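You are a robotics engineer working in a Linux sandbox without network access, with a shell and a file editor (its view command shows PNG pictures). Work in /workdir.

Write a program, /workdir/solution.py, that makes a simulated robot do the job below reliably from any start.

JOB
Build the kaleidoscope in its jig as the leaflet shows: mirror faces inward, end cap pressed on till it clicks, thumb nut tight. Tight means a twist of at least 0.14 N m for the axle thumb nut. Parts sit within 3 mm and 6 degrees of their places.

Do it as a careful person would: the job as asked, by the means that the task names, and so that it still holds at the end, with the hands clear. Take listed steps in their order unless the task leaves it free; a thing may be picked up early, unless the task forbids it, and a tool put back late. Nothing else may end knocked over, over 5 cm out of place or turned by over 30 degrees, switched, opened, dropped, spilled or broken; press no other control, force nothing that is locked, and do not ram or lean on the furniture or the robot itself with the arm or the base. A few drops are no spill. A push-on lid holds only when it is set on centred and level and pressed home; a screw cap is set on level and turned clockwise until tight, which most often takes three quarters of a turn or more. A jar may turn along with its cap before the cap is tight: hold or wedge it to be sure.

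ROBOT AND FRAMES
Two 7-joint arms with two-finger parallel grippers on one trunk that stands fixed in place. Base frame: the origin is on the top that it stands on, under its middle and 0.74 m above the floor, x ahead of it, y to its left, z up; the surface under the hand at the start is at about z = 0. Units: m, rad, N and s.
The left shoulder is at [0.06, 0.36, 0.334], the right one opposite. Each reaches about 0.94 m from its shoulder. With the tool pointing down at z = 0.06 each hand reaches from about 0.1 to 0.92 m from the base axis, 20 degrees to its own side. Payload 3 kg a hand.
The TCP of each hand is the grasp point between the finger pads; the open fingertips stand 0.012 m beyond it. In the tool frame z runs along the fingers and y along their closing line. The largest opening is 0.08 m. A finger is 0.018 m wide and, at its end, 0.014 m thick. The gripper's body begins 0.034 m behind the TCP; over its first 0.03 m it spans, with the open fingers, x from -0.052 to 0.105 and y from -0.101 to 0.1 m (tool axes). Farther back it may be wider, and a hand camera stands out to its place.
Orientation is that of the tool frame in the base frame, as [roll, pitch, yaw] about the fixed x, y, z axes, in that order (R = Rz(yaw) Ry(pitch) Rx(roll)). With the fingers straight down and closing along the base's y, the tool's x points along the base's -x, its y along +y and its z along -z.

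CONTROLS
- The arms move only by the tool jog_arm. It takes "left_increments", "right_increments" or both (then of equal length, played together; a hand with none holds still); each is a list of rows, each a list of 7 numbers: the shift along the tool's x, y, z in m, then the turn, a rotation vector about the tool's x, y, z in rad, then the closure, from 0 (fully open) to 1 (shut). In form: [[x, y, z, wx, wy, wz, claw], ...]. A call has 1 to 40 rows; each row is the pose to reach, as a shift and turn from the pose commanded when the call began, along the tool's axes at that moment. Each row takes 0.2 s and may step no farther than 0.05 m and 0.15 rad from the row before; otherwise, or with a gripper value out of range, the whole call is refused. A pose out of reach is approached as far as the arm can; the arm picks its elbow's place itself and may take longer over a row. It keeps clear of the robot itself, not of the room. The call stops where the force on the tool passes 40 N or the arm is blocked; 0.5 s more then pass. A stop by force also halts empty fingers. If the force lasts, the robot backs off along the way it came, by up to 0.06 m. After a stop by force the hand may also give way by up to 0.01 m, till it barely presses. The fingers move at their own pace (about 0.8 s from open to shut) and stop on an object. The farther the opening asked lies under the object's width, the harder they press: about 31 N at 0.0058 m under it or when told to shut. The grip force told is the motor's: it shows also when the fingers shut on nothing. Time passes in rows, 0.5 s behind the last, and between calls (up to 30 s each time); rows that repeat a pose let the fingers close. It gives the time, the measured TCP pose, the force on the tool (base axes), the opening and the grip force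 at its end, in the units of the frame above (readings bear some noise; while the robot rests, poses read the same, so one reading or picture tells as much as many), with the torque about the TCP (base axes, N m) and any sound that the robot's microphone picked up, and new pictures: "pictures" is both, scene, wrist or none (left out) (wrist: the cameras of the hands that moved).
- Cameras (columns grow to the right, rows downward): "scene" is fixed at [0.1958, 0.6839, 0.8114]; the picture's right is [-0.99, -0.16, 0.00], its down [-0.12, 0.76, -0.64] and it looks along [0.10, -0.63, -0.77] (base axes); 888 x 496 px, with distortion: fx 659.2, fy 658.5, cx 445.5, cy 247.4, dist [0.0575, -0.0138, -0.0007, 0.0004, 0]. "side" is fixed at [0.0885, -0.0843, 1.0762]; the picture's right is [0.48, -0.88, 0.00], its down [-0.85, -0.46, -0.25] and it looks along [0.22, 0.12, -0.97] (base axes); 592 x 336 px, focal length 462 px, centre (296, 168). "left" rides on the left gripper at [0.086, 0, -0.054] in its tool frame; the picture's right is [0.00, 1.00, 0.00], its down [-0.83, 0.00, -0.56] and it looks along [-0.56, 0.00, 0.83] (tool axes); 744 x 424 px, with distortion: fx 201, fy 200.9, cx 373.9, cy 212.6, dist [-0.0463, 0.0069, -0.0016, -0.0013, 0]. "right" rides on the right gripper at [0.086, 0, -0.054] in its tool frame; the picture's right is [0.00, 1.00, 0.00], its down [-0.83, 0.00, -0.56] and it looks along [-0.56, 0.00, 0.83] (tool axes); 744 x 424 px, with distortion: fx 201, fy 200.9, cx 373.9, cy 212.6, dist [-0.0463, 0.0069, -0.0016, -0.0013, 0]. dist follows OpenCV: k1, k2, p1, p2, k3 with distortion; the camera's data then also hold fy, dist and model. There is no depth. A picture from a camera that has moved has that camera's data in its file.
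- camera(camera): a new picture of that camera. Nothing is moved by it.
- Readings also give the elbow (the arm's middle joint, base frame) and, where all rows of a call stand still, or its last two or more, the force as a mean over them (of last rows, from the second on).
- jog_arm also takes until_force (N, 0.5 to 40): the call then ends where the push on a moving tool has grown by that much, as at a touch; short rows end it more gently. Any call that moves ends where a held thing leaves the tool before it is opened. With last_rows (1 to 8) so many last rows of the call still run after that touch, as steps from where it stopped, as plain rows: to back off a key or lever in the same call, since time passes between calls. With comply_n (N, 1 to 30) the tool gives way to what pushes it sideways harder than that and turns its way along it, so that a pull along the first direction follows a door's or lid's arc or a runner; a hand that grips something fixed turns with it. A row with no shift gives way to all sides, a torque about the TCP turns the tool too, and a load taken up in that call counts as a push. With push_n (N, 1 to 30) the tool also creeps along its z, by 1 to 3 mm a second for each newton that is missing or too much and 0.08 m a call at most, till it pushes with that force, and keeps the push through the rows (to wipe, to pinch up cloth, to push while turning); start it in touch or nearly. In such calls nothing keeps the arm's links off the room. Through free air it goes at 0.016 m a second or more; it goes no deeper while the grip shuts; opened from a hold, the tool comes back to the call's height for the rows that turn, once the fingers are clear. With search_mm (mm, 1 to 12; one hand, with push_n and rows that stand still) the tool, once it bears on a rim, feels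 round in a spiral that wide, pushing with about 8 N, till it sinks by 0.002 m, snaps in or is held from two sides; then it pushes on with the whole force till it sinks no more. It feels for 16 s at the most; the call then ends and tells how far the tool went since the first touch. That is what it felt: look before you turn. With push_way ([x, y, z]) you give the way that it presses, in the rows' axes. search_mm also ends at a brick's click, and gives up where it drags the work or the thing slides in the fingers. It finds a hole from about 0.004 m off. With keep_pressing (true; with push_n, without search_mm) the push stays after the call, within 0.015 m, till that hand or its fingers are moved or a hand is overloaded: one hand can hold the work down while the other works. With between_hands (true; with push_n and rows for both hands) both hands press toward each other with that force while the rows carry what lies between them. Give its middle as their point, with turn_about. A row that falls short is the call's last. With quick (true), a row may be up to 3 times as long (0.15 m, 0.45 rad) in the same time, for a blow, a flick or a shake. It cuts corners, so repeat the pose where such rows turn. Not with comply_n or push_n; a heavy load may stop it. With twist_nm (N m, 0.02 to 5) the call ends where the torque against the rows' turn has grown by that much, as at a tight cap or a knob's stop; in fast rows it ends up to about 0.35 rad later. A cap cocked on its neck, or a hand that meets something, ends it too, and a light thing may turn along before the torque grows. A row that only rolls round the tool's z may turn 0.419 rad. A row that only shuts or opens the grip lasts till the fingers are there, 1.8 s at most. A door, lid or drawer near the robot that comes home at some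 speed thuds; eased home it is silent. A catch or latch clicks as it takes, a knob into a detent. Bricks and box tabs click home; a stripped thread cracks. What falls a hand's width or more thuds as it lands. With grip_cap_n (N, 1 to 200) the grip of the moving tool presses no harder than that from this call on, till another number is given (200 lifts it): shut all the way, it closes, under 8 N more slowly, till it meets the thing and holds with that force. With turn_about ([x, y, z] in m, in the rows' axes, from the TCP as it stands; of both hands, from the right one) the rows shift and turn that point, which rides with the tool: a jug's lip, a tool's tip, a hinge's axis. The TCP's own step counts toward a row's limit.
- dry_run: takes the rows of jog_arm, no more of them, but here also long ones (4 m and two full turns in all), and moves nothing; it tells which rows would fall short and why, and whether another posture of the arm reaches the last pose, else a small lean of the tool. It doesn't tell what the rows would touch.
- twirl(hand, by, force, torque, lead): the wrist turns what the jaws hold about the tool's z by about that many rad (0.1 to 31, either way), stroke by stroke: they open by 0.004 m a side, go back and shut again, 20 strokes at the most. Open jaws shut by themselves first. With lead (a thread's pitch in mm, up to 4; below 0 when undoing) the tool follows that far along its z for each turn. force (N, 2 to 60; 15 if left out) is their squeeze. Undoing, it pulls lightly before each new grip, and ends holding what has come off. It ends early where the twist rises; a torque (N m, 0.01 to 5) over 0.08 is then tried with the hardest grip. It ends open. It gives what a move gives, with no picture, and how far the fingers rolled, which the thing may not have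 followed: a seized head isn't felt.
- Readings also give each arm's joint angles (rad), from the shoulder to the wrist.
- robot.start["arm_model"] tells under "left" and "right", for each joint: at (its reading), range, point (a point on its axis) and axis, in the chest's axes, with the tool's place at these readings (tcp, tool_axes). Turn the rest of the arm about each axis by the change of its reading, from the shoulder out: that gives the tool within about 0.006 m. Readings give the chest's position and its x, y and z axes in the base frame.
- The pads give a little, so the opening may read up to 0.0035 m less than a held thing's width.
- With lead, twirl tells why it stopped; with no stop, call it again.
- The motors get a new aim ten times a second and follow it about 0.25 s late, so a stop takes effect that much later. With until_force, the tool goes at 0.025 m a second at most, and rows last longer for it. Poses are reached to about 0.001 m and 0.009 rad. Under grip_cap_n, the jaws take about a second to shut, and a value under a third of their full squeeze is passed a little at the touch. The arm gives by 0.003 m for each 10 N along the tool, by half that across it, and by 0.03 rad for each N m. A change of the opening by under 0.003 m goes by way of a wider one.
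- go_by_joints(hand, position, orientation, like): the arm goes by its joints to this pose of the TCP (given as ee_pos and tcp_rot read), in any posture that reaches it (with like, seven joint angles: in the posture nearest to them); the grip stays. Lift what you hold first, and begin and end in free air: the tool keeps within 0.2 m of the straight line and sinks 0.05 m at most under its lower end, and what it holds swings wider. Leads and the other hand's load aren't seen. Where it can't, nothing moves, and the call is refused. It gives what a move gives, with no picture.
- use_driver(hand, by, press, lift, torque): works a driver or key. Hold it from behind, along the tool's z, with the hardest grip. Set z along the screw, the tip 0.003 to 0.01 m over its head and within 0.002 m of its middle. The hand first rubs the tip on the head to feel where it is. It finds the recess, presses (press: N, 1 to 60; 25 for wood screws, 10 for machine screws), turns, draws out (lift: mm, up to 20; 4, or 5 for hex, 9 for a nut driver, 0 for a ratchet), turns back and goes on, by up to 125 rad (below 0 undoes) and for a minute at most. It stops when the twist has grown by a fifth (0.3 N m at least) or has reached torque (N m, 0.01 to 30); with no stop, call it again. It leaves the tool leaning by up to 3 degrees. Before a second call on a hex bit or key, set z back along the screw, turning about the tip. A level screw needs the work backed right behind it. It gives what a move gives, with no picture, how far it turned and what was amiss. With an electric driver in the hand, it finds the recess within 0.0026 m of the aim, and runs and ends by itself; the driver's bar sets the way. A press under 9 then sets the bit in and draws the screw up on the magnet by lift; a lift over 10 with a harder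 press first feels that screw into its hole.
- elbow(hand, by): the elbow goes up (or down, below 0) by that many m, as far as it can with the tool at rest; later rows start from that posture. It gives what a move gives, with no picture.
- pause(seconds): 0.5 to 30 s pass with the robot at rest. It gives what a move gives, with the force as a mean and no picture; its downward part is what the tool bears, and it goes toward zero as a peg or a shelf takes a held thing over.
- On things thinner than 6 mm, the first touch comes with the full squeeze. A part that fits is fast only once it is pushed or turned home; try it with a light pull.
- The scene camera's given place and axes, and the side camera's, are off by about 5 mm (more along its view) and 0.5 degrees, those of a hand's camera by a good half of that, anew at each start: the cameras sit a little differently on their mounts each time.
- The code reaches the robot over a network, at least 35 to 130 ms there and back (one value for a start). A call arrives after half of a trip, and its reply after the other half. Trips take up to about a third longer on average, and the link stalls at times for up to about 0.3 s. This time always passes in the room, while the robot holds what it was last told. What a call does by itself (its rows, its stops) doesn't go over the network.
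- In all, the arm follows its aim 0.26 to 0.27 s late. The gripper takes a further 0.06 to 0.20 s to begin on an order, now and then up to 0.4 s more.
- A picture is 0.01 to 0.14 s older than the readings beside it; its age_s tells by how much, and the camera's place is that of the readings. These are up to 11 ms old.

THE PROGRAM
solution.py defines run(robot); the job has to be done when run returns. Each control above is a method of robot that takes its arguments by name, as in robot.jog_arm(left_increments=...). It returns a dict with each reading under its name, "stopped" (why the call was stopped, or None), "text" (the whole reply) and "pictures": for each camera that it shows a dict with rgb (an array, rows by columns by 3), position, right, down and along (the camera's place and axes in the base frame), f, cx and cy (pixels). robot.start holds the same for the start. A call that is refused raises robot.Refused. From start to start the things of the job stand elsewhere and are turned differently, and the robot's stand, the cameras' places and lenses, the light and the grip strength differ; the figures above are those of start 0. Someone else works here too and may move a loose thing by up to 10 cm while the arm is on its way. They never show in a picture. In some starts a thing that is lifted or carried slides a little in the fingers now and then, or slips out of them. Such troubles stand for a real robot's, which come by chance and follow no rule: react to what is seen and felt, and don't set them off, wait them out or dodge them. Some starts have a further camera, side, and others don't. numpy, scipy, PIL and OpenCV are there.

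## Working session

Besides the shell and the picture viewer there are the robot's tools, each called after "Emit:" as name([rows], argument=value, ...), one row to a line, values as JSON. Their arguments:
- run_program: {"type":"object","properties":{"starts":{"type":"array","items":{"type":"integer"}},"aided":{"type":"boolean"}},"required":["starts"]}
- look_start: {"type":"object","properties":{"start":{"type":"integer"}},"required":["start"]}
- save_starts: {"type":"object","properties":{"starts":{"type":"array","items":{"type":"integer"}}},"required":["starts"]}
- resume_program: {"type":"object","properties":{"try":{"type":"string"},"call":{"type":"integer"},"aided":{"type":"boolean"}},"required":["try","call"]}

Start 0 reads:
t: 0.0
left_ee_pos: [0.4052, 0.4086, 0.3709]
left_tcp_rot: [-3.141, 0.0, -3.141]
left_ft_force: [-0.6, 0.1, -0.2]
left_moment: [0.02, 0.02, 0.02]
left_grip_width: 0.08
left_finger_force: 0.1
left_joint angles: [-0.106, -0.658, -0.028, 2.585, -0.019, 1.215, -0.122]
left_elbow: [-0.0673, 0.3486, 0.6345]
right_ee_pos: [0.5619, -0.0799, 0.3395]
right_tcp_rot: [-3.142, 0.0, 3.142]
right_ft_force: [0.1, -0.8, 0.1]
right_moment: [-0.01, -0.02, -0.01]
right_grip_width: 0.0804
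right_finger_force: 0.1
right_joint angles: [0.428, 0.075, 0.084, 1.955, -0.007, 1.112, 0.515]
right_elbow: [0.1542, -0.3105, 0.6398]
chest position: [-0.0001, 0.0001, 0.3338]
chest axes: [[1.0, 0.0, 0.0], [0.0, 1.0, 0.0], [0.0, 0.0, 1.0]]
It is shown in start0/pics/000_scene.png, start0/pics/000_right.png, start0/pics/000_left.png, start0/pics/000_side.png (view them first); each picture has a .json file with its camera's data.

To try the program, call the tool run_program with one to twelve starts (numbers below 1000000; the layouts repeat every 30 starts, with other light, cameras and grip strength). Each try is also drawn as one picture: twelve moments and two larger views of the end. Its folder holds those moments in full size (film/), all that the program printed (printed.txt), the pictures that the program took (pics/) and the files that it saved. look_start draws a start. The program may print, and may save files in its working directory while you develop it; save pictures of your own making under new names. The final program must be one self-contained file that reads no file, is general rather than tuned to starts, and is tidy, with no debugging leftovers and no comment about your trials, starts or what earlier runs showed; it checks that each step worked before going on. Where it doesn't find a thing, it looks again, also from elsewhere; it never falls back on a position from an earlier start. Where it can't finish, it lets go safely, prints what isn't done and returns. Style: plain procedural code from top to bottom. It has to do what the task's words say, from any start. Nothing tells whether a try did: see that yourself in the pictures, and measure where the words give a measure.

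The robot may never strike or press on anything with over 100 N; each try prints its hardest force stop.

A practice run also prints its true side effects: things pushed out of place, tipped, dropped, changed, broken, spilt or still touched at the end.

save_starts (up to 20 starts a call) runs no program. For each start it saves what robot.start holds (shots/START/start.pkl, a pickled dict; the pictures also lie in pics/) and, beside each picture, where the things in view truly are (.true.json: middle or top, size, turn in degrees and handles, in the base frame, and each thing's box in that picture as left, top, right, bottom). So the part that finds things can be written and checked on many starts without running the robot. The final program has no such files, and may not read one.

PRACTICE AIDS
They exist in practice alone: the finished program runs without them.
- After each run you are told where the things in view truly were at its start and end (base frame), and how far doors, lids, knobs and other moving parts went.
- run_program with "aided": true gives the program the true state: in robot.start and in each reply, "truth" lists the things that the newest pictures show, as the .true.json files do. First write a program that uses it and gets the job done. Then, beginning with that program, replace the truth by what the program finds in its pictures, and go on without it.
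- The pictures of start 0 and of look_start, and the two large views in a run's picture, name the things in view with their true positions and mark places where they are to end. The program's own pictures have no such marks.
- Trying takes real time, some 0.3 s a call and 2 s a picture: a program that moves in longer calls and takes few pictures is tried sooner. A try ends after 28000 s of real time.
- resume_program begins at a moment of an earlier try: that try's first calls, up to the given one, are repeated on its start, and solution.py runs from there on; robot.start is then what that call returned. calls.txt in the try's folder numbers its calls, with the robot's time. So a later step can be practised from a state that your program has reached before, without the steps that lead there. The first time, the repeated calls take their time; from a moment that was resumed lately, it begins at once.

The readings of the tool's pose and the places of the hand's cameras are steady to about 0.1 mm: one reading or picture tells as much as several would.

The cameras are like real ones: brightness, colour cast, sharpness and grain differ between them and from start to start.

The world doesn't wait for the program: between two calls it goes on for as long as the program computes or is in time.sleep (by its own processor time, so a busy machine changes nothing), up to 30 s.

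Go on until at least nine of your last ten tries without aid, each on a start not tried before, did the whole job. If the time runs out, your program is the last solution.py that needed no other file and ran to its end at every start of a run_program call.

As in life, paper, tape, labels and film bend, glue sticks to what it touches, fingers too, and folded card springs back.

```bash
cd /workdir; ls -laR . | head -50; nproc; python3 --version; free -g
```

```text
.:
total 16
drwxr-xr-x  4 agent agent 4096 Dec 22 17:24 .
drwxr-xr-x 22 root  root  4096 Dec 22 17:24 ..
drwxr-xr-x  2 agent agent 4096 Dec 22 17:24 pics
drwxr-xr-x  3 agent agent 4096 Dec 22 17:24 start0

./pics:
total 8
drwxr-xr-x 2 agent agent 4096 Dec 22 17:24 .
drwxr-xr-x 4 agent agent 4096 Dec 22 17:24 ..

./start0:
total 12
drwxr-xr-x 3 agent agent 4096 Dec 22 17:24 .
drwxr-xr-x 4 agent agent 4096 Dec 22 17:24 ..
drwxr-xr-x 2 agent agent 4096 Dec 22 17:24 pics

./start0/pics:
total 1512
drwxr-xr-x 2 agent agent   4096 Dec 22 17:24 .
drwxr-xr-x 3 agent agent   4096 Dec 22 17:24 ..
-rw-r--r-- 1 agent agent    273 Jan  1  1970 000_left.json
-rw-r--r-- 1 agent agent 361981 Jan  1  1970 000_left.png
-rw-r--r-- 1 agent agent    272 Jan  1  1970 000_right.json
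-rw-r--r-- 1 agent agent 344005 Jan  1  1970 000_right.png
-rw-r--r-- 1 agent agent    277 Jan  1  1970 000_scene.json
-rw-r--r-- 1 agent agent 515721 Jan  1  1970 000_scene.png
-rw-r--r-- 1 agent agent    198 Jan  1  1970 000_side.json
-rw-r--r-- 1 agent agent 295918 Jan  1  1970 000_side.png
2
Python 3.13.15
               total        used        free      shared  buff/cache   available
Mem:               3           0           3           0           0           3
Swap:              0           0           0
```

View /workdir/start0/pics/000_scene.png

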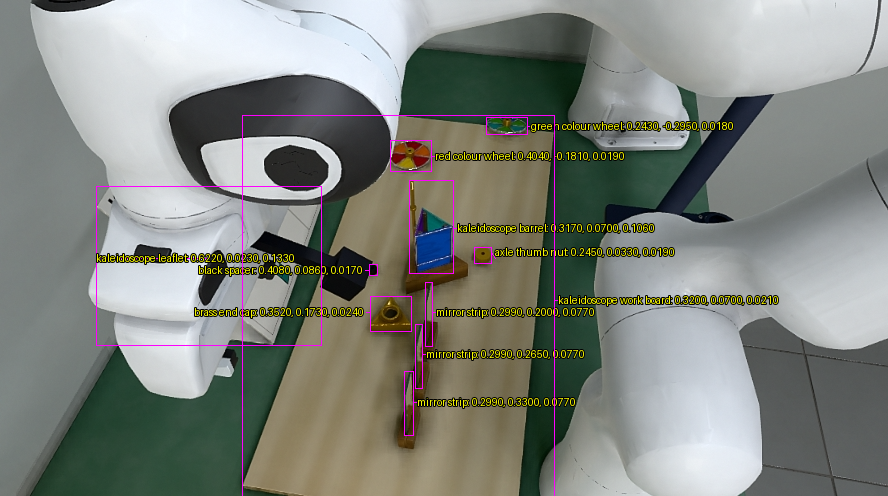

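View /workdir/start0/pics/000_right.png

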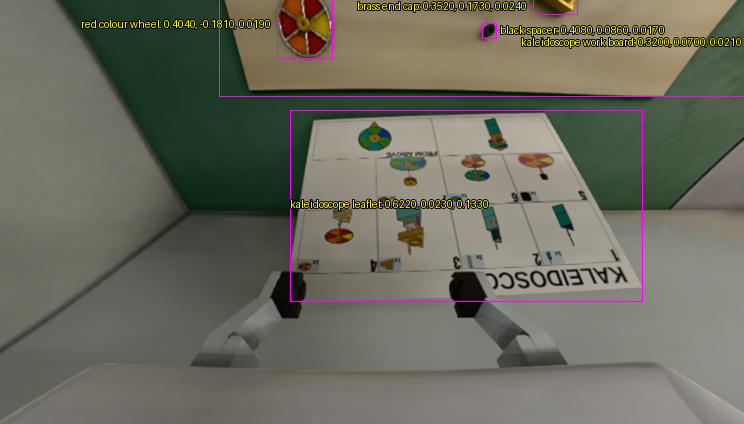

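View /workdir/start0/pics/000_left.png

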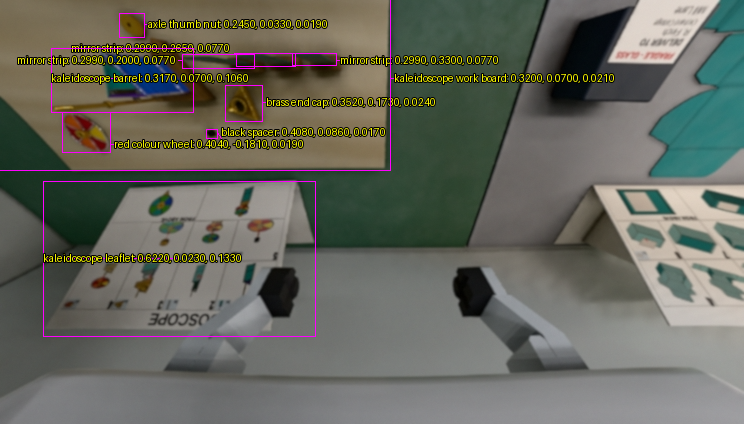

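View /workdir/start0/pics/000_side.png

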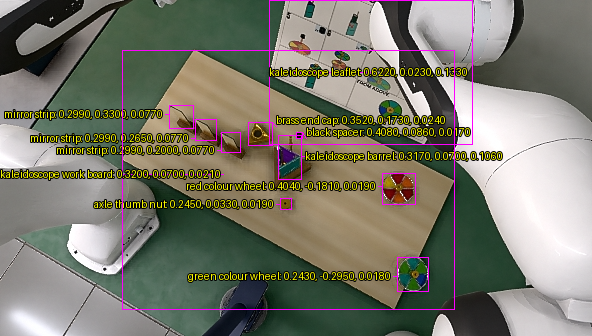

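Emit:
save_starts(starts=[0,1,2,3,4,5,6,7,8,9,10,11,12,13,14,15,16,17,18,19])

```text
shots/0: start.pkl, pics/000_scene.true.json, pics/000_right.true.json, pics/000_left.true.json, pics/000_side.true.json
shots/1: start.pkl, pics/000_scene.true.json, pics/000_right.true.json, pics/000_left.true.json, pics/000_side.true.json
shots/2: start.pkl, pics/000_scene.true.json, pics/000_right.true.json, pics/000_left.true.json, pics/000_side.true.json
shots/3: start.pkl, pics/000_scene.true.json, pics/000_right.true.json, pics/000_left.true.json, pics/000_side.true.json
shots/4: start.pkl, pics/000_scene.true.json, pics/000_right.true.json, pics/000_left.true.json, pics/000_side.true.json
shots/5: start.pkl, pics/000_scene.true.json, pics/000_right.true.json, pics/000_left.true.json, pics/000_side.true.json
shots/6: start.pkl, pics/000_scene.true.json, pics/000_right.true.json, pics/000_left.true.json, pics/000_side.true.json
shots/7: start.pkl, pics/000_scene.true.json, pics/000_right.true.json, pics/000_left.true.json, pics/000_side.true.json
shots/8: start.pkl, pics/000_scene.true.json, pics/000_right.true.json, pics/000_left.true.json, pics/000_side.true.json
shots/9: start.pkl, pics/000_scene.true.json, pics/000_right.true.json, pics/000_left.true.json, pics/000_side.true.json
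shots/10: start.pkl, pics/000_scene.true.json, pics/000_right.true.json, pics/000_left.true.json, pics/000_side.true.json
shots/11: start.pkl, pics/000_scene.true.json, pics/000_right.true.json, pics/000_left.true.json, pics/000_side.true.json
shots/12: start.pkl, pics/000_scene.true.json, pics/000_right.true.json, pics/000_left.true.json, pics/000_side.true.json
shots/13: start.pkl, pics/000_scene.true.json, pics/000_right.true.json, pics/000_left.true.json, pics/000_side.true.json
shots/14: start.pkl, pics/000_scene.true.json, pics/000_right.true.json, pics/000_left.true.json, pics/000_side.true.json
shots/15: start.pkl, pics/000_scene.true.json, pics/000_right.true.json, pics/000_left.true.json, pics/000_side.true.json
shots/16: start.pkl, pics/000_scene.true.json, pics/000_right.true.json, pics/000_left.true.json, pics/000_side.true.json
shots/17: start.pkl, pics/000_scene.true.json, pics/000_right.true.json, pics/000_left.true.json, pics/000_side.true.json
shots/18: start.pkl, pics/000_scene.true.json, pics/000_right.true.json, pics/000_left.true.json, pics/000_side.true.json
shots/19: start.pkl, pics/000_scene.true.json, pics/000_right.true.json, pics/000_left.true.json, pics/000_side.true.json
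```

```bash
cd /workdir; cat start0/pics/*.json; ls -R shots | head -40; pip list 2>/dev/null
```

```text
{"position": [0.3189, 0.4089, 0.4253], "right": [-0.0011, 1.0, 0.0005], "down": [0.827, 0.0007, 0.5621], "along": [0.5621, 0.0011, -0.827], "f": 201.0, "cx": 373.9, "cy": 212.6, "fy": 200.9, "dist": [-0.0463, 0.0069, -0.0016, -0.0013, 0], "model": "radial", "age_s": 0.044}{"position": [0.4759, -0.079, 0.3938], "right": [-0.001, 1.0, 0.0001], "down": [0.827, 0.0008, 0.5622], "along": [0.5622, 0.0006, -0.827], "f": 201.0, "cx": 373.9, "cy": 212.6, "fy": 200.9, "dist": [-0.0463, 0.0069, -0.0016, -0.0013, 0], "model": "radial", "age_s": 0.029}{"position": [0.1958, 0.6839, 0.8114], "right": [-0.9875, -0.1577, 0.0], "down": [-0.1209, 0.7571, -0.6421], "along": [0.1013, -0.634, -0.7667], "f": 659.2, "cx": 445.5, "cy": 247.4, "fy": 658.5, "dist": [0.0575, -0.0138, -0.0007, 0.0004, 0], "model": "radial", "age_s": 0.073}{"position": [0.0885, -0.0843, 1.0762], "right": [0.478, -0.8783, 0.0], "down": [-0.8501, -0.4627, -0.2513], "along": [0.2208, 0.1201, -0.9679], "f": 461.6, "cx": 296.0, "cy": 168.0, "age_s": 0.056}shots:
0
1
10
11
12
13
14
15
16
17
18
19
2
3
4
5
6
7
8
9

shots/0:
pics
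start.pkl

shots/0/pics:
000_left.json
000_left.png
000_left.true.json
000_right.json
000_right.png
000_right.true.json
000_scene.json
000_scene.png
000_scene.true.json
000_side.json
000_side.png
000_side.true.json
```

Emit:
save_starts(starts=[20,21,22,23,24,25,26,27,28,29,30,31,32,33,34,35,36,37,38,39])

```text
shots/20: start.pkl, pics/000_scene.true.json, pics/000_right.true.json, pics/000_left.true.json, pics/000_side.true.json
shots/21: start.pkl, pics/000_scene.true.json, pics/000_right.true.json, pics/000_left.true.json, pics/000_side.true.json
shots/22: start.pkl, pics/000_scene.true.json, pics/000_right.true.json, pics/000_left.true.json, pics/000_side.true.json
shots/23: start.pkl, pics/000_scene.true.json, pics/000_right.true.json, pics/000_left.true.json, pics/000_side.true.json
shots/24: start.pkl, pics/000_scene.true.json, pics/000_right.true.json, pics/000_left.true.json, pics/000_side.true.json
shots/25: start.pkl, pics/000_scene.true.json, pics/000_right.true.json, pics/000_left.true.json, pics/000_side.true.json
shots/26: start.pkl, pics/000_scene.true.json, pics/000_right.true.json, pics/000_left.true.json, pics/000_side.true.json
shots/27: start.pkl, pics/000_scene.true.json, pics/000_right.true.json, pics/000_left.true.json, pics/000_side.true.json
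shots/28: start.pkl, pics/000_scene.true.json, pics/000_right.true.json, pics/000_left.true.json, pics/000_side.true.json
shots/29: start.pkl, pics/000_scene.true.json, pics/000_right.true.json, pics/000_left.true.json, pics/000_side.true.json
shots/30: start.pkl, pics/000_scene.true.json, pics/000_right.true.json, pics/000_left.true.json, pics/000_side.true.json
shots/31: start.pkl, pics/000_scene.true.json, pics/000_right.true.json, pics/000_left.true.json, pics/000_side.true.json
shots/32: start.pkl, pics/000_scene.true.json, pics/000_right.true.json, pics/000_left.true.json, pics/000_side.true.json
shots/33: start.pkl, pics/000_scene.true.json, pics/000_right.true.json, pics/000_left.true.json, pics/000_side.true.json
shots/34: start.pkl, pics/000_scene.true.json, pics/000_right.true.json, pics/000_left.true.json, pics/000_side.true.json
shots/35: start.pkl, pics/000_scene.true.json, pics/000_right.true.json, pics/000_left.true.json, pics/000_side.true.json
shots/36: start.pkl, pics/000_scene.true.json, pics/000_right.true.json, pics/000_left.true.json, pics/000_side.true.json
shots/37: start.pkl, pics/000_scene.true.json, pics/000_right.true.json, pics/000_left.true.json, pics/000_side.true.json
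shots/38: start.pkl, pics/000_scene.true.json, pics/000_right.true.json, pics/000_left.true.json, pics/000_side.true.json
shots/39: start.pkl, pics/000_scene.true.json, pics/000_right.true.json, pics/000_left.true.json, pics/000_side.true.json
```

```bash
cd /workdir; cat shots/0/pics/000_scene.true.json; echo; python3 -c "
import pickle
d=pickle.load(open('shots/0/start.pkl','rb'))
for k,v in d.items():
    if k!='pictures': print(k,':',v)
for k,v in d['pictures'].items():
    print(k,{a:(b if a!='rgb' else b.shape) for a,b in v.items()})
"; python3 -c "
import numpy,scipy,cv2,PIL
print(numpy.__version__,scipy.__version__,cv2.__version__,PIL.__version__)"; python3 -c "import matplotlib"; python3 -c "import mujoco"; which gcc g++ cc
```

```text
{"time_s": 0.0, "things": [{"name": "mirror strip", "centre": [0.299, 0.2, 0.077], "size": [0.032, 0.002, 0.122], "yaw": -90.0, "tilt": 1, "foot_top_z": [0.016, 0.138], "box": [425, 282, 432, 346]}, {"name": "mirror strip", "centre": [0.299, 0.265, 0.077], "size": [0.032, 0.002, 0.122], "yaw": -90.0, "tilt": 1, "foot_top_z": [0.016, 0.138], "box": [415, 324, 422, 388]}, {"name": "mirror strip", "centre": [0.299, 0.33, 0.077], "size": [0.032, 0.002, 0.122], "yaw": -90.0, "tilt": 1, "foot_top_z": [0.016, 0.138], "box": [404, 371, 413, 435]}, {"name": "red colour wheel", "centre": [0.404, -0.181, 0.019], "size": [0.076, 0.076, 0.014], "yaw": -122.0, "tilt": 0, "foot_top_z": [0.012, 0.026], "box": [390, 140, 431, 171]}, {"name": "green colour wheel", "centre": [0.243, -0.295, 0.018], "size": [0.076, 0.076, 0.014], "yaw": 57.0, "tilt": 17, "foot_top_z": [-0.004, 0.04], "box": [486, 117, 527, 134]}, {"name": "black spacer", "centre": [0.408, 0.086, 0.017], "size": [0.014, 0.014, 0.01], "yaw": 41.0, "tilt": 0, "foot_top_z": [0.012, 0.022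], "box": [369, 264, 377, 275]}, {"name": "brass end cap", "centre": [0.352, 0.173, 0.024], "size": [0.058, 0.05, 0.024], "yaw": -109.0, "tilt": 0, "foot_top_z": [0.012, 0.036], "box": [370, 296, 411, 331]}, {"name": "axle thumb nut", "centre": [0.245, 0.033, 0.019], "size": [0.025, 0.025, 0.014], "yaw": 123.0, "tilt": 0, "foot_top_z": [0.012, 0.026], "box": [474, 247, 491, 263]}, {"name": "kaleidoscope leaflet", "centre": [0.622, 0.023, 0.133], "size": [0.42, 0.193, 0.265], "yaw": -88.0, "tilt": 0, "foot_top_z": [0.0, 0.265], "box": [96, 186, 321, 345]}, {"name": "kaleidoscope barrel", "centre": [0.317, 0.07, 0.106], "size": [0.058, 0.061, 0.189], "yaw": -90.0, "tilt": 0, "foot_top_z": [0.012, 0.201], "box": [409, 180, 453, 273]}, {"name": "kaleidoscope work board", "centre": [0.32, 0.07, 0.021], "size": [0.72, 0.33, 0.042], "yaw": -90.0, "tilt": 0, "foot_top_z": [0.0, 0.042], "box": [242, 115, 554, 500]}]}
stopped : None
text : t: 0.0
left_ee_pos: [0.4052, 0.4086, 0.3709]
left_tcp_rot: [-3.141, 0.0, -3.141]
left_ft_force: [-0.6, 0.1, -0.2]
left_moment: [0.02, 0.02, 0.02]
left_grip_width: 0.08
left_finger_force: 0.1
left_joint angles: [-0.106, -0.658, -0.028, 2.585, -0.019, 1.215, -0.122]
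left_elbow: [-0.0673, 0.3486, 0.6345]
right_ee_pos: [0.5619, -0.0799, 0.3395]
right_tcp_rot: [-3.142, 0.0, 3.142]
right_ft_force: [0.1, -0.8, 0.1]
right_moment: [-0.01, -0.02, -0.01]
right_grip_width: 0.0804
right_finger_force: 0.1
right_joint angles: [0.428, 0.075, 0.084, 1.955, -0.007, 1.112, 0.515]
right_elbow: [0.1542, -0.3105, 0.6398]
chest position: [-0.0001, 0.0001, 0.3338]
chest axes: [[1.0, 0.0, 0.0], [0.0, 1.0, 0.0], [0.0, 0.0, 1.0]]
t : 0.0
left_ee_pos : [0.4052, 0.4086, 0.3709]
left_tcp_rot : [-3.141, 0.0, -3.141]
left_ft_force : [-0.6, 0.1, -0.2]
left_moment : [0.02, 0.02, 0.02]
left_grip_width : 0.08
left_finger_force : 0.1
left_joint angles : [-0.106, -0.658, -0.028, 2.585, -0.019, 1.215, -0.122]
left_elbow : [-0.0673, 0.3486, 0.6345]
right_ee_pos : [0.5619, -0.0799, 0.3395]
right_tcp_rot : [-3.142, 0.0, 3.142]
right_ft_force : [0.1, -0.8, 0.1]
right_moment : [-0.01, -0.02, -0.01]
right_grip_width : 0.0804
right_finger_force : 0.1
right_joint angles : [0.428, 0.075, 0.084, 1.955, -0.007, 1.112, 0.515]
right_elbow : [0.1542, -0.3105, 0.6398]
chest position : [-0.0001, 0.0001, 0.3338]
chest axes : [[1.0, 0.0, 0.0], [0.0, 1.0, 0.0], [0.0, 0.0, 1.0]]
arm_model : {'left': {'at': [-0.10681, -0.65869, -0.02827, 2.58501, -0.0185, 1.21527, -0.1227], 'range': [[-2.86234, 2.86234], [-1.72788, 1.72788], [-2.86234, 2.86234], [0.10472, 3.03687], [-2.86234, 2.86234], [-0.57596, 3.12414], [-3.64774, 2.07694]], 'point': [[0.06, 0.36, 0.0], [0.06, 0.36, 0.0], [-0.1323, 0.3394, 0.2499], [-0.0677, 0.3487, 0.3004], [0.3179, 0.3977, 0.244], [0.3179, 0.3977, 0.244], [0.4052, 0.4085, 0.137]], 'axis': [[0.0, 0.0, -1.0], [-0.1066, 0.9943, 0.0], [0.6086, 0.0652, -0.7908], [-0.1288, 0.9915, -0.0173], [-0.9304, -0.1148, 0.3482], [-0.1224, 0.9925, 0.0], [0.0, 0.0, 1.0]], 'slides': [False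, False, False, False, False, False, False], 'tcp': [0.4052, 0.4085, 0.037], 'tool_axes': [[-1.0, 0.0, 0.0], [0.0, 1.0, 0.0], [0.0, 0.0, -1.0]]}, 'right': {'at': [0.42743, 0.07575, 0.08378, 1.95477, -0.00698, 1.11143, 0.51417], 'range': [[-2.86234, 2.86234], [-1.72788, 1.72788], [-2.86234, 2.86234], [0.10472, 3.03687], [-2.86234, 2.86234], [-0.57596, 3.12414], [-3.64774, 2.07694]], 'point': [[0.06, -0.36, 0.0], [0.06, -0.36, 0.0], [0.0818, -0.3501, 0.3151], [0.1535, -0.3098, 0.3089], [0.4853, -0.123, 0.2126], [0.4853, -0.123, 0.2126], [0.5619, -0.0798, 0.1056]], 'axis': [[0.0, 0.0, 1.0], [-0.4146, 0.91, 0.0], [0.0689, 0.0314, 0.9971], [-0.4891, 0.8722, 0.0063], [0.7804, 0.4408, -0.4434], [-0.4918, 0.8707, 0.0], [0.0, 0.0, -1.0]], 'slides': [False, False, False, False, False, False, False], 'tcp': [0.5619, -0.0798, 0.0056], 'tool_axes': [[-1.0, 0.0, 0.0], [0.0, 1.0, 0.0], [0.0, 0.0, -1.0]]}}
scene {'position': array([0.1958, 0.6839, 0.8114]), 'right': array([-0.9875, -0.1577,  0.    ]), 'down': array([-0.1209,  0.7571, -0.6421]), 'along': array([ 0.1013, -0.634 , -0.7667]), 'f': 659.2, 'cx': 445.5, 'cy': 247.4, 'fy': 658.5, 'dist': array([ 0.0575, -0.0138, -0.0007,  0.0004,  0.    ]), 'model': 'radial', 'age_s': 0.073, 'rgb': (496, 888, 3)}
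right {'position': array([ 0.4759, -0.079 ,  0.3938]), 'right': array([-1.e-03,  1.e+00,  1.e-04]), 'down': array([8.270e-01, 8.000e-04, 5.622e-01]), 'along': array([ 5.622e-01,  6.000e-04, -8.270e-01]), 'f': 201.0, 'cx': 373.9, 'cy': 212.6, 'fy': 200.9, 'dist': array([-0.0463,  0.0069, -0.0016, -0.0013,  0.    ]), 'model': 'radial', 'age_s': 0.029, 'rgb': (424, 744, 3)}
left {'position': array([0.3189, 0.4089, 0.4253]), 'right': array([-1.1e-03,  1.0e+00,  5.0e-04]), 'down': array([8.270e-01, 7.000e-04, 5.621e-01]), 'along': array([ 0.5621,  0.0011, -0.827 ]), 'f': 201.0, 'cx': 373.9, 'cy': 212.6, 'fy': 200.9, 'dist': array([-0.0463,  0.0069, -0.0016, -0.0013,  0.    ]), 'model': 'radial', 'age_s': 0.044, 'rgb': (424, 744, 3)}
side {'position': array([ 0.0885, -0.0843,  1.0762]), 'right': array([ 0.478 , -0.8783,  0.    ]), 'down': array([-0.8501, -0.4627, -0.2513]), 'along': array([ 0.2208,  0.1201, -0.9679]), 'f': 461.6, 'cx': 296.0, 'cy': 168.0, 'age_s': 0.056, 'rgb': (336, 592, 3)}
2.3.5 1.16.1 4.12.0 12.3.0Traceback (most recent call last):
  File "<string>", line 1, in <module>
    import matplotlib
ModuleNotFoundError: No module named 'matplotlib'
which: no gcc in (/usr/local/sbin:/usr/local/bin:/usr/sbin:/usr/bin:/sbin:/bin)
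which: no g++ in (/usr/local/sbin:/usr/local/bin:/usr/sbin:/usr/bin:/sbin:/bin)
which: no cc in (/usr/local/sbin:/usr/local/bin:/usr/sbin:/usr/bin:/sbin:/bin)
```

```bash
cd /workdir; cat > lst.py <<'E'
import json,pickle,glob,sys
import numpy as np
for s in range(40):
    d=pickle.load(open(f'shots/{s}/start.pkl','rb'))
    th={}
    for f in glob.glob(f'shots/{s}/pics/*.true.json'):
        for t in json.load(open(f))['things']:
            th[(t['name'],tuple(t['centre']))]=t
    print('==',s,list(d['pictures']),d['left_ee_pos'],d['right_ee_pos'],d['chest position'], d['arm_model']['left']['point'][0], 'scene',d['pictures']['scene']['position'],d['pictures']['scene']['rgb'].shape, d['pictures']['left']['f'],d['pictures']['left']['rgb'].shape)
    if s<int(sys.argv[1]):
      for k in sorted(th):
        t=th[k]; print('   ',t['name'][:24].ljust(24),t['centre'],t['size'],t['yaw'],t['tilt'])
E
python3 lst.py 12
```

```text
== 0 ['scene', 'right', 'left', 'side'] [0.4052, 0.4086, 0.3709] [0.5619, -0.0799, 0.3395] [-0.0001, 0.0001, 0.3338] [0.06, 0.36, 0.0] scene [0.1958 0.6839 0.8114] (496, 888, 3) 201.0 (424, 744, 3)
    axle thumb nut           [0.245, 0.033, 0.019] [0.025, 0.025, 0.014] 123.0 0
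    black spacer             [0.408, 0.086, 0.017] [0.014, 0.014, 0.01] 41.0 0
    brass end cap            [0.352, 0.173, 0.024] [0.058, 0.05, 0.024] -109.0 0
    green colour wheel       [0.243, -0.295, 0.018] [0.076, 0.076, 0.014] 57.0 17
    kaleidoscope barrel      [0.317, 0.07, 0.106] [0.058, 0.061, 0.189] -90.0 0
    kaleidoscope leaflet     [0.622, 0.023, 0.133] [0.42, 0.193, 0.265] -88.0 0
    kaleidoscope work board  [0.32, 0.07, 0.021] [0.72, 0.33, 0.042] -90.0 0
    mirror strip             [0.299, 0.2, 0.077] [0.032, 0.002, 0.122] -90.0 1
    mirror strip             [0.299, 0.265, 0.077] [0.032, 0.002, 0.122] -90.0 1
    mirror strip             [0.299, 0.33, 0.077] [0.032, 0.002, 0.122] -90.0 1
    red colour wheel         [0.404, -0.181, 0.019] [0.076, 0.076, 0.014] -122.0 0
== 1 ['scene', 'right', 'left', 'side'] [0.5042, 0.2772, 0.3351] [0.5055, -0.1502, 0.3876] [-0.0, -0.0, 0.3341] [0.06, 0.36, 0.0] scene [0.2584 0.6797 0.7465] (496, 888, 3) 201.0 (424, 744, 3)
    axle thumb nut           [0.248, -0.371, 0.019] [0.025, 0.025, 0.014] -89.0 0
    black spacer             [0.317, -0.21, 0.017] [0.014, 0.014, 0.01] -14.0 0
    brass end cap            [0.453, -0.023, 0.024] [0.058, 0.05, 0.024] 16.0 0
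    green colour wheel       [0.254, -0.079, 0.019] [0.076, 0.076, 0.014] 43.0 0
    kaleidoscope barrel      [0.367, -0.08, 0.106] [0.058, 0.061, 0.189] -90.0 0
    kaleidoscope leaflet     [0.657, -0.103, 0.133] [0.42, 0.193, 0.265] -89.0 0
    kaleidoscope work board  [0.37, -0.08, 0.021] [0.72, 0.33, 0.042] -90.0 0
    mirror strip             [0.349, 0.05, 0.077] [0.032, 0.002, 0.122] -90.0 1
    mirror strip             [0.349, 0.115, 0.077] [0.032, 0.002, 0.122] -90.0 1
    mirror strip             [0.349, 0.18, 0.077] [0.032, 0.002, 0.122] -90.0 1
    red colour wheel         [0.492, -0.363, 0.019] [0.076, 0.076, 0.014] -83.0 0
== 2 ['scene', 'right', 'left', 'side'] [0.5712, 0.2722, 0.3331] [0.6248, -0.2268, 0.3434] [0.0, 0.0, 0.334] [0.06, 0.36, 0.0] scene [0.2982 0.6609 0.7309] (496, 888, 3) 201.0 (424, 744, 3)
    axle thumb nut           [0.429, -0.005, 0.019] [0.025, 0.025, 0.014] 150.0 0
    black spacer             [0.312, -0.09, 0.017] [0.014, 0.014, 0.01] 32.0 0
    brass end cap            [0.241, 0.111, 0.024] [0.058, 0.05, 0.024] -140.0 0
    green colour wheel       [0.383, -0.214, 0.019] [0.076, 0.076, 0.014] 86.0 0
    kaleidoscope barrel      [0.367, -0.03, 0.106] [0.058, 0.061, 0.189] -90.0 0
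    kaleidoscope leaflet     [0.669, -0.036, 0.133] [0.42, 0.193, 0.265] -89.0 0
    mirror strip             [0.349, 0.1, 0.077] [0.032, 0.002, 0.122] -90.0 1
    mirror strip             [0.349, 0.165, 0.077] [0.032, 0.002, 0.122] -90.0 1
    mirror strip             [0.349, 0.23, 0.077] [0.032, 0.002, 0.122] -90.0 1
    red colour wheel         [0.264, -0.315, 0.019] [0.076, 0.076, 0.014] 144.0 0
== 3 ['scene', 'right', 'left', 'side'] [0.5249, 0.1469, 0.4079] [0.5761, -0.2885, 0.3392] [-0.0001, 0.0, 0.334] [0.06, 0.36, 0.0] scene [0.4168 0.5395 0.7365] (496, 888, 3) 201.0 (424, 744, 3)
    axle thumb nut           [0.484, -0.252, 0.019] [0.025, 0.025, 0.014] 160.0 0
    black spacer             [0.191, -0.334, 0.005] [0.014, 0.014, 0.01] 74.0 0
    brass end cap            [0.507, -0.166, 0.024] [0.058, 0.05, 0.024] 43.0 0
    green colour wheel       [0.258, -0.043, 0.019] [0.076, 0.076, 0.014] -96.0 0
    kaleidoscope barrel      [0.367, -0.13, 0.106] [0.058, 0.061, 0.189] -90.0 0
    kaleidoscope leaflet     [0.673, -0.111, 0.133] [0.42, 0.193, 0.265] -87.0 0
    kaleidoscope work board  [0.37, -0.13, 0.021] [0.72, 0.33, 0.042] -90.0 0
    mirror strip             [0.349, 0.0, 0.077] [0.032, 0.002, 0.122] -90.0 1
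    mirror strip             [0.349, 0.065, 0.077] [0.032, 0.002, 0.122] -90.0 1
    mirror strip             [0.349, 0.13, 0.077] [0.032, 0.002, 0.122] -90.0 1
    red colour wheel         [0.29, -0.325, 0.019] [0.076, 0.076, 0.014] 88.0 0
== 4 ['scene', 'right', 'left', 'side'] [0.4712, 0.4003, 0.3586] [0.5426, -0.0322, 0.3582] [-0.0, 0.0002, 0.334] [0.06, 0.36, 0.0] scene [0.0465 0.6377 0.7788] (496, 888, 3) 201.0 (424, 744, 3)
    axle thumb nut           [0.451, -0.017, 0.019] [0.025, 0.025, 0.014] 89.0 0
    black spacer             [0.447, -0.317, 0.017] [0.014, 0.014, 0.01] 10.0 0
    brass end cap            [0.416, 0.197, 0.024] [0.058, 0.05, 0.024] -63.0 0
    green colour wheel       [0.489, -0.104, 0.019] [0.076, 0.076, 0.014] 147.0 0
    kaleidoscope barrel      [0.367, 0.02, 0.106] [0.058, 0.061, 0.189] -90.0 0
    kaleidoscope leaflet     [0.677, 0.002, 0.133] [0.42, 0.193, 0.265] -93.0 0
    kaleidoscope work board  [0.37, 0.02, 0.021] [0.72, 0.33, 0.042] -90.0 0
    mirror strip             [0.349, 0.15, 0.077] [0.032, 0.002, 0.122] -90.0 1
    mirror strip             [0.349, 0.215, 0.077] [0.032, 0.002, 0.122] -90.0 1
    mirror strip             [0.349, 0.28, 0.077] [0.032, 0.002, 0.122] -90.0 1
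    red colour wheel         [0.282, -0.135, 0.019] [0.076, 0.076, 0.014] 48.0 0
== 5 ['scene', 'right', 'left', 'side'] [0.6289, 0.2512, 0.3314] [0.5385, -0.3283, 0.3245] [-0.0001, 0.0, 0.334] [0.06, 0.36, 0.0] scene [0.1391 0.7049 0.7264] (496, 888, 3) 201.0 (424, 744, 3)
    axle thumb nut           [0.447, -0.379, 0.019] [0.025, 0.025, 0.014] 4.0 0
    black spacer             [0.23, -0.476, 0.017] [0.014, 0.014, 0.01] -115.0 0
    brass end cap            [0.237, 0.026, 0.024] [0.058, 0.05, 0.024] -54.0 0
    green colour wheel       [0.152, -0.136, 0.018] [0.076, 0.076, 0.014] 89.0 18
    kaleidoscope barrel      [0.317, -0.13, 0.106] [0.058, 0.061, 0.189] -90.0 0
    kaleidoscope leaflet     [0.61, -0.057, 0.133] [0.42, 0.193, 0.265] -87.0 0
    kaleidoscope work board  [0.32, -0.13, 0.021] [0.72, 0.33, 0.042] -90.0 0
    mirror strip             [0.299, 0.0, 0.077] [0.032, 0.002, 0.122] -90.0 1
    mirror strip             [0.299, 0.065, 0.077] [0.032, 0.002, 0.122] -90.0 1
    mirror strip             [0.299, 0.13, 0.077] [0.032, 0.002, 0.122] -90.0 1
    red colour wheel         [0.194, -0.255, 0.019] [0.076, 0.076, 0.014] 160.0 0
== 6 ['scene', 'right', 'left', 'side'] [0.5452, 0.0746, 0.3562] [0.5823, -0.371, 0.3285] [-0.0001, 0.0001, 0.334] [0.06, 0.36, 0.0] scene [0.3837 0.9149 0.8041] (496, 888, 3) 201.0 (424, 744, 3)
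    axle thumb nut           [0.252, -0.352, 0.019] [0.025, 0.025, 0.014] 65.0 0
    black spacer             [0.306, -0.135, 0.017] [0.014, 0.014, 0.01] -2.0 0
    brass end cap            [0.434, -0.411, 0.024] [0.058, 0.05, 0.024] 85.0 0
    green colour wheel       [0.499, -0.193, 0.019] [0.076, 0.076, 0.014] 32.0 0
    kaleidoscope barrel      [0.367, -0.08, 0.106] [0.058, 0.061, 0.189] -90.0 0
    kaleidoscope leaflet     [0.673, -0.016, 0.133] [0.42, 0.193, 0.265] -90.0 0
    kaleidoscope work board  [0.37, -0.08, 0.021] [0.72, 0.33, 0.042] -90.0 0
    mirror strip             [0.349, 0.05, 0.077] [0.032, 0.002, 0.122] -90.0 1
    mirror strip             [0.349, 0.115, 0.077] [0.032, 0.002, 0.122] -90.0 1
    mirror strip             [0.349, 0.18, 0.077] [0.032, 0.002, 0.122] -90.0 1
    red colour wheel         [0.198, -0.24, 0.017] [0.076, 0.076, 0.014] 26.0 16
== 7 ['scene', 'right', 'left', 'side'] [0.5335, 0.0349, 0.3515] [0.4854, -0.494, 0.3209] [0.0, 0.0001, 0.334] [0.06, 0.36, 0.0] scene [-0.0788  0.3206  0.7746] (496, 888, 3) 201.0 (424, 744, 3)
    axle thumb nut           [0.27, -0.475, 0.019] [0.025, 0.025, 0.014] 88.0 0
    black spacer             [0.217, -0.035, 0.017] [0.014, 0.014, 0.01] -25.0 0
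    brass end cap            [0.257, -0.205, 0.024] [0.058, 0.05, 0.024] -6.0 0
    green colour wheel       [0.258, -0.329, 0.019] [0.076, 0.076, 0.014] 122.0 0
    kaleidoscope barrel      [0.367, -0.13, 0.106] [0.058, 0.061, 0.189] -90.0 0
    kaleidoscope leaflet     [0.689, -0.215, 0.133] [0.42, 0.193, 0.265] -90.0 0
    kaleidoscope work board  [0.37, -0.13, 0.021] [0.72, 0.33, 0.042] -90.0 0
    mirror strip             [0.349, 0.0, 0.077] [0.032, 0.002, 0.122] -90.0 1
    mirror strip             [0.349, 0.065, 0.077] [0.032, 0.002, 0.122] -90.0 1
    mirror strip             [0.349, 0.13, 0.077] [0.032, 0.002, 0.122] -90.0 1
    red colour wheel         [0.42, -0.318, 0.019] [0.076, 0.076, 0.014] 59.0 0
== 8 ['scene', 'right', 'left', 'side'] [0.5912, 0.2807, 0.3714] [0.5324, -0.1913, 0.3222] [-0.0, -0.0, 0.3341] [0.06, 0.36, 0.0] scene [0.0832 0.056  1.1334] (496, 888, 3) 201.0 (424, 744, 3)
    axle thumb nut           [0.418, -0.396, 0.019] [0.025, 0.025, 0.014] 81.0 0
    black spacer             [0.45, -0.14, 0.017] [0.014, 0.014, 0.01] -162.0 0
    brass end cap            [0.301, 0.003, 0.024] [0.058, 0.05, 0.024] -165.0 0
    green colour wheel       [0.257, -0.181, 0.019] [0.076, 0.076, 0.014] -60.0 0
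    kaleidoscope barrel      [0.367, -0.08, 0.106] [0.058, 0.061, 0.189] -90.0 0
    kaleidoscope leaflet     [0.657, -0.081, 0.133] [0.42, 0.193, 0.265] -87.0 0
    kaleidoscope work board  [0.37, -0.08, 0.021] [0.72, 0.33, 0.042] -90.0 0
    mirror strip             [0.349, 0.05, 0.077] [0.032, 0.002, 0.122] -90.0 1
    mirror strip             [0.349, 0.115, 0.077] [0.032, 0.002, 0.122] -90.0 1
    mirror strip             [0.349, 0.18, 0.077] [0.032, 0.002, 0.122] -90.0 1
    red colour wheel         [0.293, -0.438, 0.019] [0.076, 0.076, 0.014] -140.0 0
== 9 ['scene', 'right', 'left', 'side'] [0.5154, 0.0755, 0.3569] [0.4502, -0.4699, 0.3589] [0.0001, 0.0, 0.334] [0.06, 0.36, 0.0] scene [0.4836 0.5445 0.687 ] (496, 888, 3) 201.0 (424, 744, 3)
    axle thumb nut           [0.231, -0.396, 0.019] [0.025, 0.025, 0.014] -9.0 0
    black spacer             [0.32, -0.459, 0.006] [0.014, 0.014, 0.01] -17.0 90
    brass end cap            [0.463, -0.391, 0.024] [0.058, 0.05, 0.024] -124.0 0
    green colour wheel       [0.346, -0.359, 0.019] [0.076, 0.076, 0.014] 43.0 0
    kaleidoscope barrel      [0.367, -0.08, 0.106] [0.058, 0.061, 0.189] -90.0 0
    kaleidoscope leaflet     [0.661, -0.155, 0.133] [0.42, 0.193, 0.265] -89.0 0
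    kaleidoscope work board  [0.37, -0.08, 0.021] [0.72, 0.33, 0.042] -90.0 0
    mirror strip             [0.349, 0.05, 0.077] [0.032, 0.002, 0.122] -90.0 1
    mirror strip             [0.349, 0.115, 0.077] [0.032, 0.002, 0.122] -90.0 1
    mirror strip             [0.349, 0.18, 0.077] [0.032, 0.002, 0.122] -90.0 1
    red colour wheel         [0.191, -0.139, 0.016] [0.076, 0.076, 0.014] -162.0 14
== 10 ['scene', 'right', 'left', 'side'] [0.5019, 0.4805, 0.3168] [0.5906, -0.0253, 0.3055] [-0.0002, 0.0, 0.334] [0.06, 0.36, 0.0] scene [-0.1939 -0.3731  0.8158] (496, 888, 3) 201.0 (424, 744, 3)
    axle thumb nut           [0.214, 0.023, 0.019] [0.025, 0.025, 0.014] 74.0 0
    brass end cap            [0.213, 0.093, 0.024] [0.058, 0.05, 0.024] -21.0 0
    green colour wheel       [0.394, -0.104, 0.019] [0.076, 0.076, 0.014] -172.0 0
    kaleidoscope barrel      [0.317, 0.02, 0.106] [0.058, 0.061, 0.189] -90.0 0
    kaleidoscope leaflet     [0.607, 0.098, 0.133] [0.42, 0.193, 0.265] -91.0 0
    kaleidoscope work board  [0.32, 0.02, 0.021] [0.72, 0.33, 0.042] -90.0 0
    label feeder             [0.286, 0.75, 0.038] [0.12, 0.118, 0.075] -90.0 0
    mirror strip             [0.299, 0.15, 0.077] [0.032, 0.002, 0.122] -90.0 1
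    mirror strip             [0.299, 0.215, 0.077] [0.032, 0.002, 0.122] -90.0 1
    mirror strip             [0.299, 0.28, 0.077] [0.032, 0.002, 0.122] -90.0 1
    red colour wheel         [0.422, 0.063, 0.019] [0.076, 0.076, 0.014] 92.0 0
== 11 ['scene', 'right', 'left', 'side'] [0.463, 0.2585, 0.3165] [0.512, -0.0998, 0.3169] [0.0, 0.0001, 0.3339] [0.06, 0.36, 0.0] scene [0.3424 0.7236 0.6596] (496, 888, 3) 201.0 (424, 744, 3)
    axle thumb nut           [0.162, -0.005, 0.019] [0.025, 0.025, 0.014] 142.0 0
    black spacer             [0.433, 0.039, 0.017] [0.014, 0.014, 0.01] -149.0 0
    brass end cap            [0.262, -0.076, 0.024] [0.058, 0.05, 0.024] -56.0 0
    green colour wheel       [0.229, -0.253, 0.019] [0.076, 0.076, 0.014] 111.0 0
    kaleidoscope barrel      [0.317, 0.07, 0.106] [0.058, 0.061, 0.189] -90.0 0
    kaleidoscope leaflet     [0.62, 0.008, 0.133] [0.42, 0.193, 0.265] -92.0 0
    kaleidoscope work board  [0.32, 0.07, 0.021] [0.72, 0.33, 0.042] -90.0 0
    mirror strip             [0.299, 0.2, 0.077] [0.032, 0.002, 0.122] -90.0 1
    mirror strip             [0.299, 0.265, 0.077] [0.032, 0.002, 0.122] -90.0 1
    mirror strip             [0.299, 0.33, 0.077] [0.032, 0.002, 0.122] -90.0 1
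    red colour wheel         [0.149, -0.097, 0.017] [0.076, 0.076, 0.014] -63.0 16
== 12 ['scene', 'right', 'left', 'side'] [0.5298, 0.2636, 0.3542] [0.6016, -0.1188, 0.3858] [0.0, 0.0, 0.334] [0.06, 0.36, 0.0] scene [0.1234 0.6168 0.7851] (496, 888, 3) 201.0 (424, 744, 3)
== 13 ['scene', 'right', 'left', 'side'] [0.6522, 0.2052, 0.3166] [0.5322, -0.4012, 0.3221] [-0.0002, 0.0, 0.334] [0.06, 0.36, 0.0] scene [0.4886 0.5751 0.7954] (496, 888, 3) 201.0 (424, 744, 3)
== 14 ['scene', 'right', 'left', 'side'] [0.4777, 0.2149, 0.3593] [0.4871, -0.224, 0.3951] [0.0, 0.0001, 0.3341] [0.06, 0.36, 0.0] scene [-0.0437  0.8197  0.846 ] (496, 888, 3) 201.0 (424, 744, 3)
== 15 ['scene', 'right', 'left', 'side'] [0.5909, 0.1779, 0.3962] [0.4499, -0.2757, 0.3513] [0.0, -0.0001, 0.3339] [0.06, 0.36, 0.0] scene [0.5772 0.5433 0.7716] (496, 888, 3) 201.0 (424, 744, 3)
== 16 ['scene', 'right', 'left', 'side'] [0.6463, 0.2611, 0.3477] [0.5815, -0.1756, 0.2991] [0.0001, -0.0, 0.334] [0.06, 0.36, 0.0] scene [0.4716 0.661  0.7481] (496, 888, 3) 201.0 (424, 744, 3)
== 17 ['scene', 'right', 'left', 'side'] [0.5248, 0.1306, 0.3674] [0.5336, -0.2665, 0.3044] [0.0, 0.0001, 0.3339] [0.06, 0.36, 0.0] scene [-0.1348  0.2594  0.8651] (496, 888, 3) 201.0 (424, 744, 3)
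== 18 ['scene', 'right', 'left', 'side'] [0.5717, 0.236, 0.3505] [0.4617, -0.2933, 0.3864] [-0.0001, 0.0001, 0.3339] [0.06, 0.36, 0.0] scene [0.4902 0.6531 0.6996] (496, 888, 3) 201.0 (424, 744, 3)
== 19 ['scene', 'right', 'left', 'side'] [0.6489, 0.2167, 0.3887] [0.6131, -0.332, 0.3398] [0.0, 0.0002, 0.334] [0.06, 0.36, 0.0] scene [0.3487 0.7312 0.6913] (496, 888, 3) 201.0 (424, 744, 3)
== 20 ['scene', 'right', 'left', 'side'] [0.6074, -0.0166, 0.3421] [0.47, -0.4446, 0.408] [0.0001, 0.0, 0.334] [0.06, 0.36, 0.0] scene [-0.1703  0.3234  0.7371] (496, 888, 3) 201.0 (424, 744, 3)
== 21 ['scene', 'right', 'left', 'side'] [0.583, 0.1982, 0.4013] [0.59, -0.1778, 0.3794] [-0.0, -0.0001, 0.3339] [0.06, 0.36, 0.0] scene [0.4499 0.5813 0.7818] (496, 888, 3) 201.0 (424, 744, 3)
== 22 ['scene', 'right', 'left', 'side'] [0.4398, 0.3189, 0.3919] [0.5421, -0.0592, 0.3023] [0.0001, -0.0, 0.334] [0.06, 0.36, 0.0] scene [0.2731 0.7124 0.7767] (496, 888, 3) 201.0 (424, 744, 3)
== 23 ['scene', 'right', 'left', 'side'] [0.4644, 0.4487, 0.3615] [0.479, -0.0773, 0.3902] [0.0, 0.0001, 0.3341] [0.06, 0.36, 0.0] scene [0.0734 0.1662 1.103 ] (496, 888, 3) 201.0 (424, 744, 3)
== 24 ['scene', 'right', 'left', 'side'] [0.5599, 0.3986, 0.3481] [0.6355, -0.1638, 0.3843] [-0.0001, -0.0001, 0.3341] [0.06, 0.36, 0.0] scene [0.0548 0.7798 0.6808] (496, 888, 3) 201.0 (424, 744, 3)
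== 25 ['scene', 'right', 'left', 'side'] [0.4741, 0.3611, 0.3131] [0.6123, -0.1705, 0.3901] [0.0001, 0.0002, 0.334] [0.06, 0.36, 0.0] scene [-0.0369  0.0602  1.0251] (496, 888, 3) 201.0 (424, 744, 3)
== 26 ['scene', 'right', 'left', 'side'] [0.5632, 0.1967, 0.3757] [0.6124, -0.2848, 0.3728] [-0.0, -0.0002, 0.3339] [0.06, 0.36, 0.0] scene [0.1761 0.5945 0.7051] (496, 888, 3) 201.0 (424, 744, 3)
== 27 ['scene', 'right', 'left', 'side'] [0.5639, 0.2687, 0.3409] [0.6804, -0.146, 0.4064] [0.0, 0.0, 0.3339] [0.06, 0.36, 0.0] scene [0.3584 0.6296 0.8224] (496, 888, 3) 201.0 (424, 744, 3)
== 28 ['scene', 'right', 'left', 'side'] [0.5382, 0.1949, 0.3245] [0.4841, -0.2701, 0.3577] [-0.0, -0.0002, 0.334] [0.06, 0.36, 0.0] scene [-0.1462  0.3446  0.8289] (496, 888, 3) 201.0 (424, 744, 3)
== 29 ['scene', 'right', 'left', 'side'] [0.5616, 0.171, 0.407] [0.4225, -0.3135, 0.3835] [-0.0001, 0.0001, 0.3341] [0.06, 0.36, 0.0] scene [0.4311 0.4591 0.8893] (496, 888, 3) 201.0 (424, 744, 3)
== 30 ['scene', 'right', 'left', 'side'] [0.4449, 0.433, 0.3679] [0.5577, -0.0478, 0.3346] [0.0001, -0.0, 0.3341] [0.06, 0.36, 0.0] scene [0.0958 0.7884 0.6837] (496, 888, 3) 201.0 (424, 744, 3)
== 31 ['scene', 'right', 'left', 'side'] [0.5502, 0.1909, 0.374] [0.5775, -0.1596, 0.3131] [0.0, 0.0, 0.334] [0.06, 0.36, 0.0] scene [0.2321 0.6297 0.6964] (496, 888, 3) 201.0 (424, 744, 3)
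== 32 ['scene', 'right', 'left', 'side'] [0.5534, 0.3005, 0.368] [0.4832, -0.1852, 0.3843] [-0.0002, -0.0001, 0.3339] [0.06, 0.36, 0.0] scene [0.2302 0.7236 0.7033] (496, 888, 3) 201.0 (424, 744, 3)
== 33 ['scene', 'right', 'left', 'side'] [0.6291, 0.2081, 0.3498] [0.5542, -0.3299, 0.3822] [0.0001, 0.0, 0.3339] [0.06, 0.36, 0.0] scene [-0.0981 -0.0216  0.8908] (496, 888, 3) 201.0 (424, 744, 3)
== 34 ['scene', 'right', 'left', 'side'] [0.5252, 0.4233, 0.3371] [0.5544, -0.0783, 0.3323] [0.0002, 0.0, 0.3341] [0.06, 0.36, 0.0] scene [0.0518 0.6681 0.7762] (496, 888, 3) 201.0 (424, 744, 3)
== 35 ['scene', 'right', 'left', 'side'] [0.6452, 0.2347, 0.3344] [0.4704, -0.2174, 0.3612] [-0.0001, -0.0001, 0.334] [0.06, 0.36, 0.0] scene [0.4323 0.6649 0.7685] (496, 888, 3) 201.0 (424, 744, 3)
== 36 ['scene', 'right', 'left', 'side'] [0.5572, 0.0534, 0.3498] [0.5301, -0.3292, 0.3669] [0.0, 0.0001, 0.3341] [0.06, 0.36, 0.0] scene [0.5537 0.8318 0.8947] (496, 888, 3) 201.0 (424, 744, 3)
== 37 ['scene', 'right', 'left', 'side'] [0.5541, 0.072, 0.3156] [0.4323, -0.3555, 0.3514] [-0.0, 0.0001, 0.3339] [0.06, 0.36, 0.0] scene [-0.0838  0.2371  0.8398] (496, 888, 3) 201.0 (424, 744, 3)
== 38 ['scene', 'right', 'left', 'side'] [0.5109, 0.1685, 0.3581] [0.5505, -0.2773, 0.3625] [0.0001, 0.0001, 0.3341] [0.06, 0.36, 0.0] scene [0.0198 0.0468 1.0122] (496, 888, 3) 201.0 (424, 744, 3)
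== 39 ['scene', 'right', 'left', 'side'] [0.5568, 0.0351, 0.3755] [0.3624, -0.3788, 0.3536] [0.0, -0.0001, 0.3339] [0.06, 0.36, 0.0] scene [-0.096  -0.0077  0.8898] (496, 888, 3) 201.0 (424, 744, 3)
```

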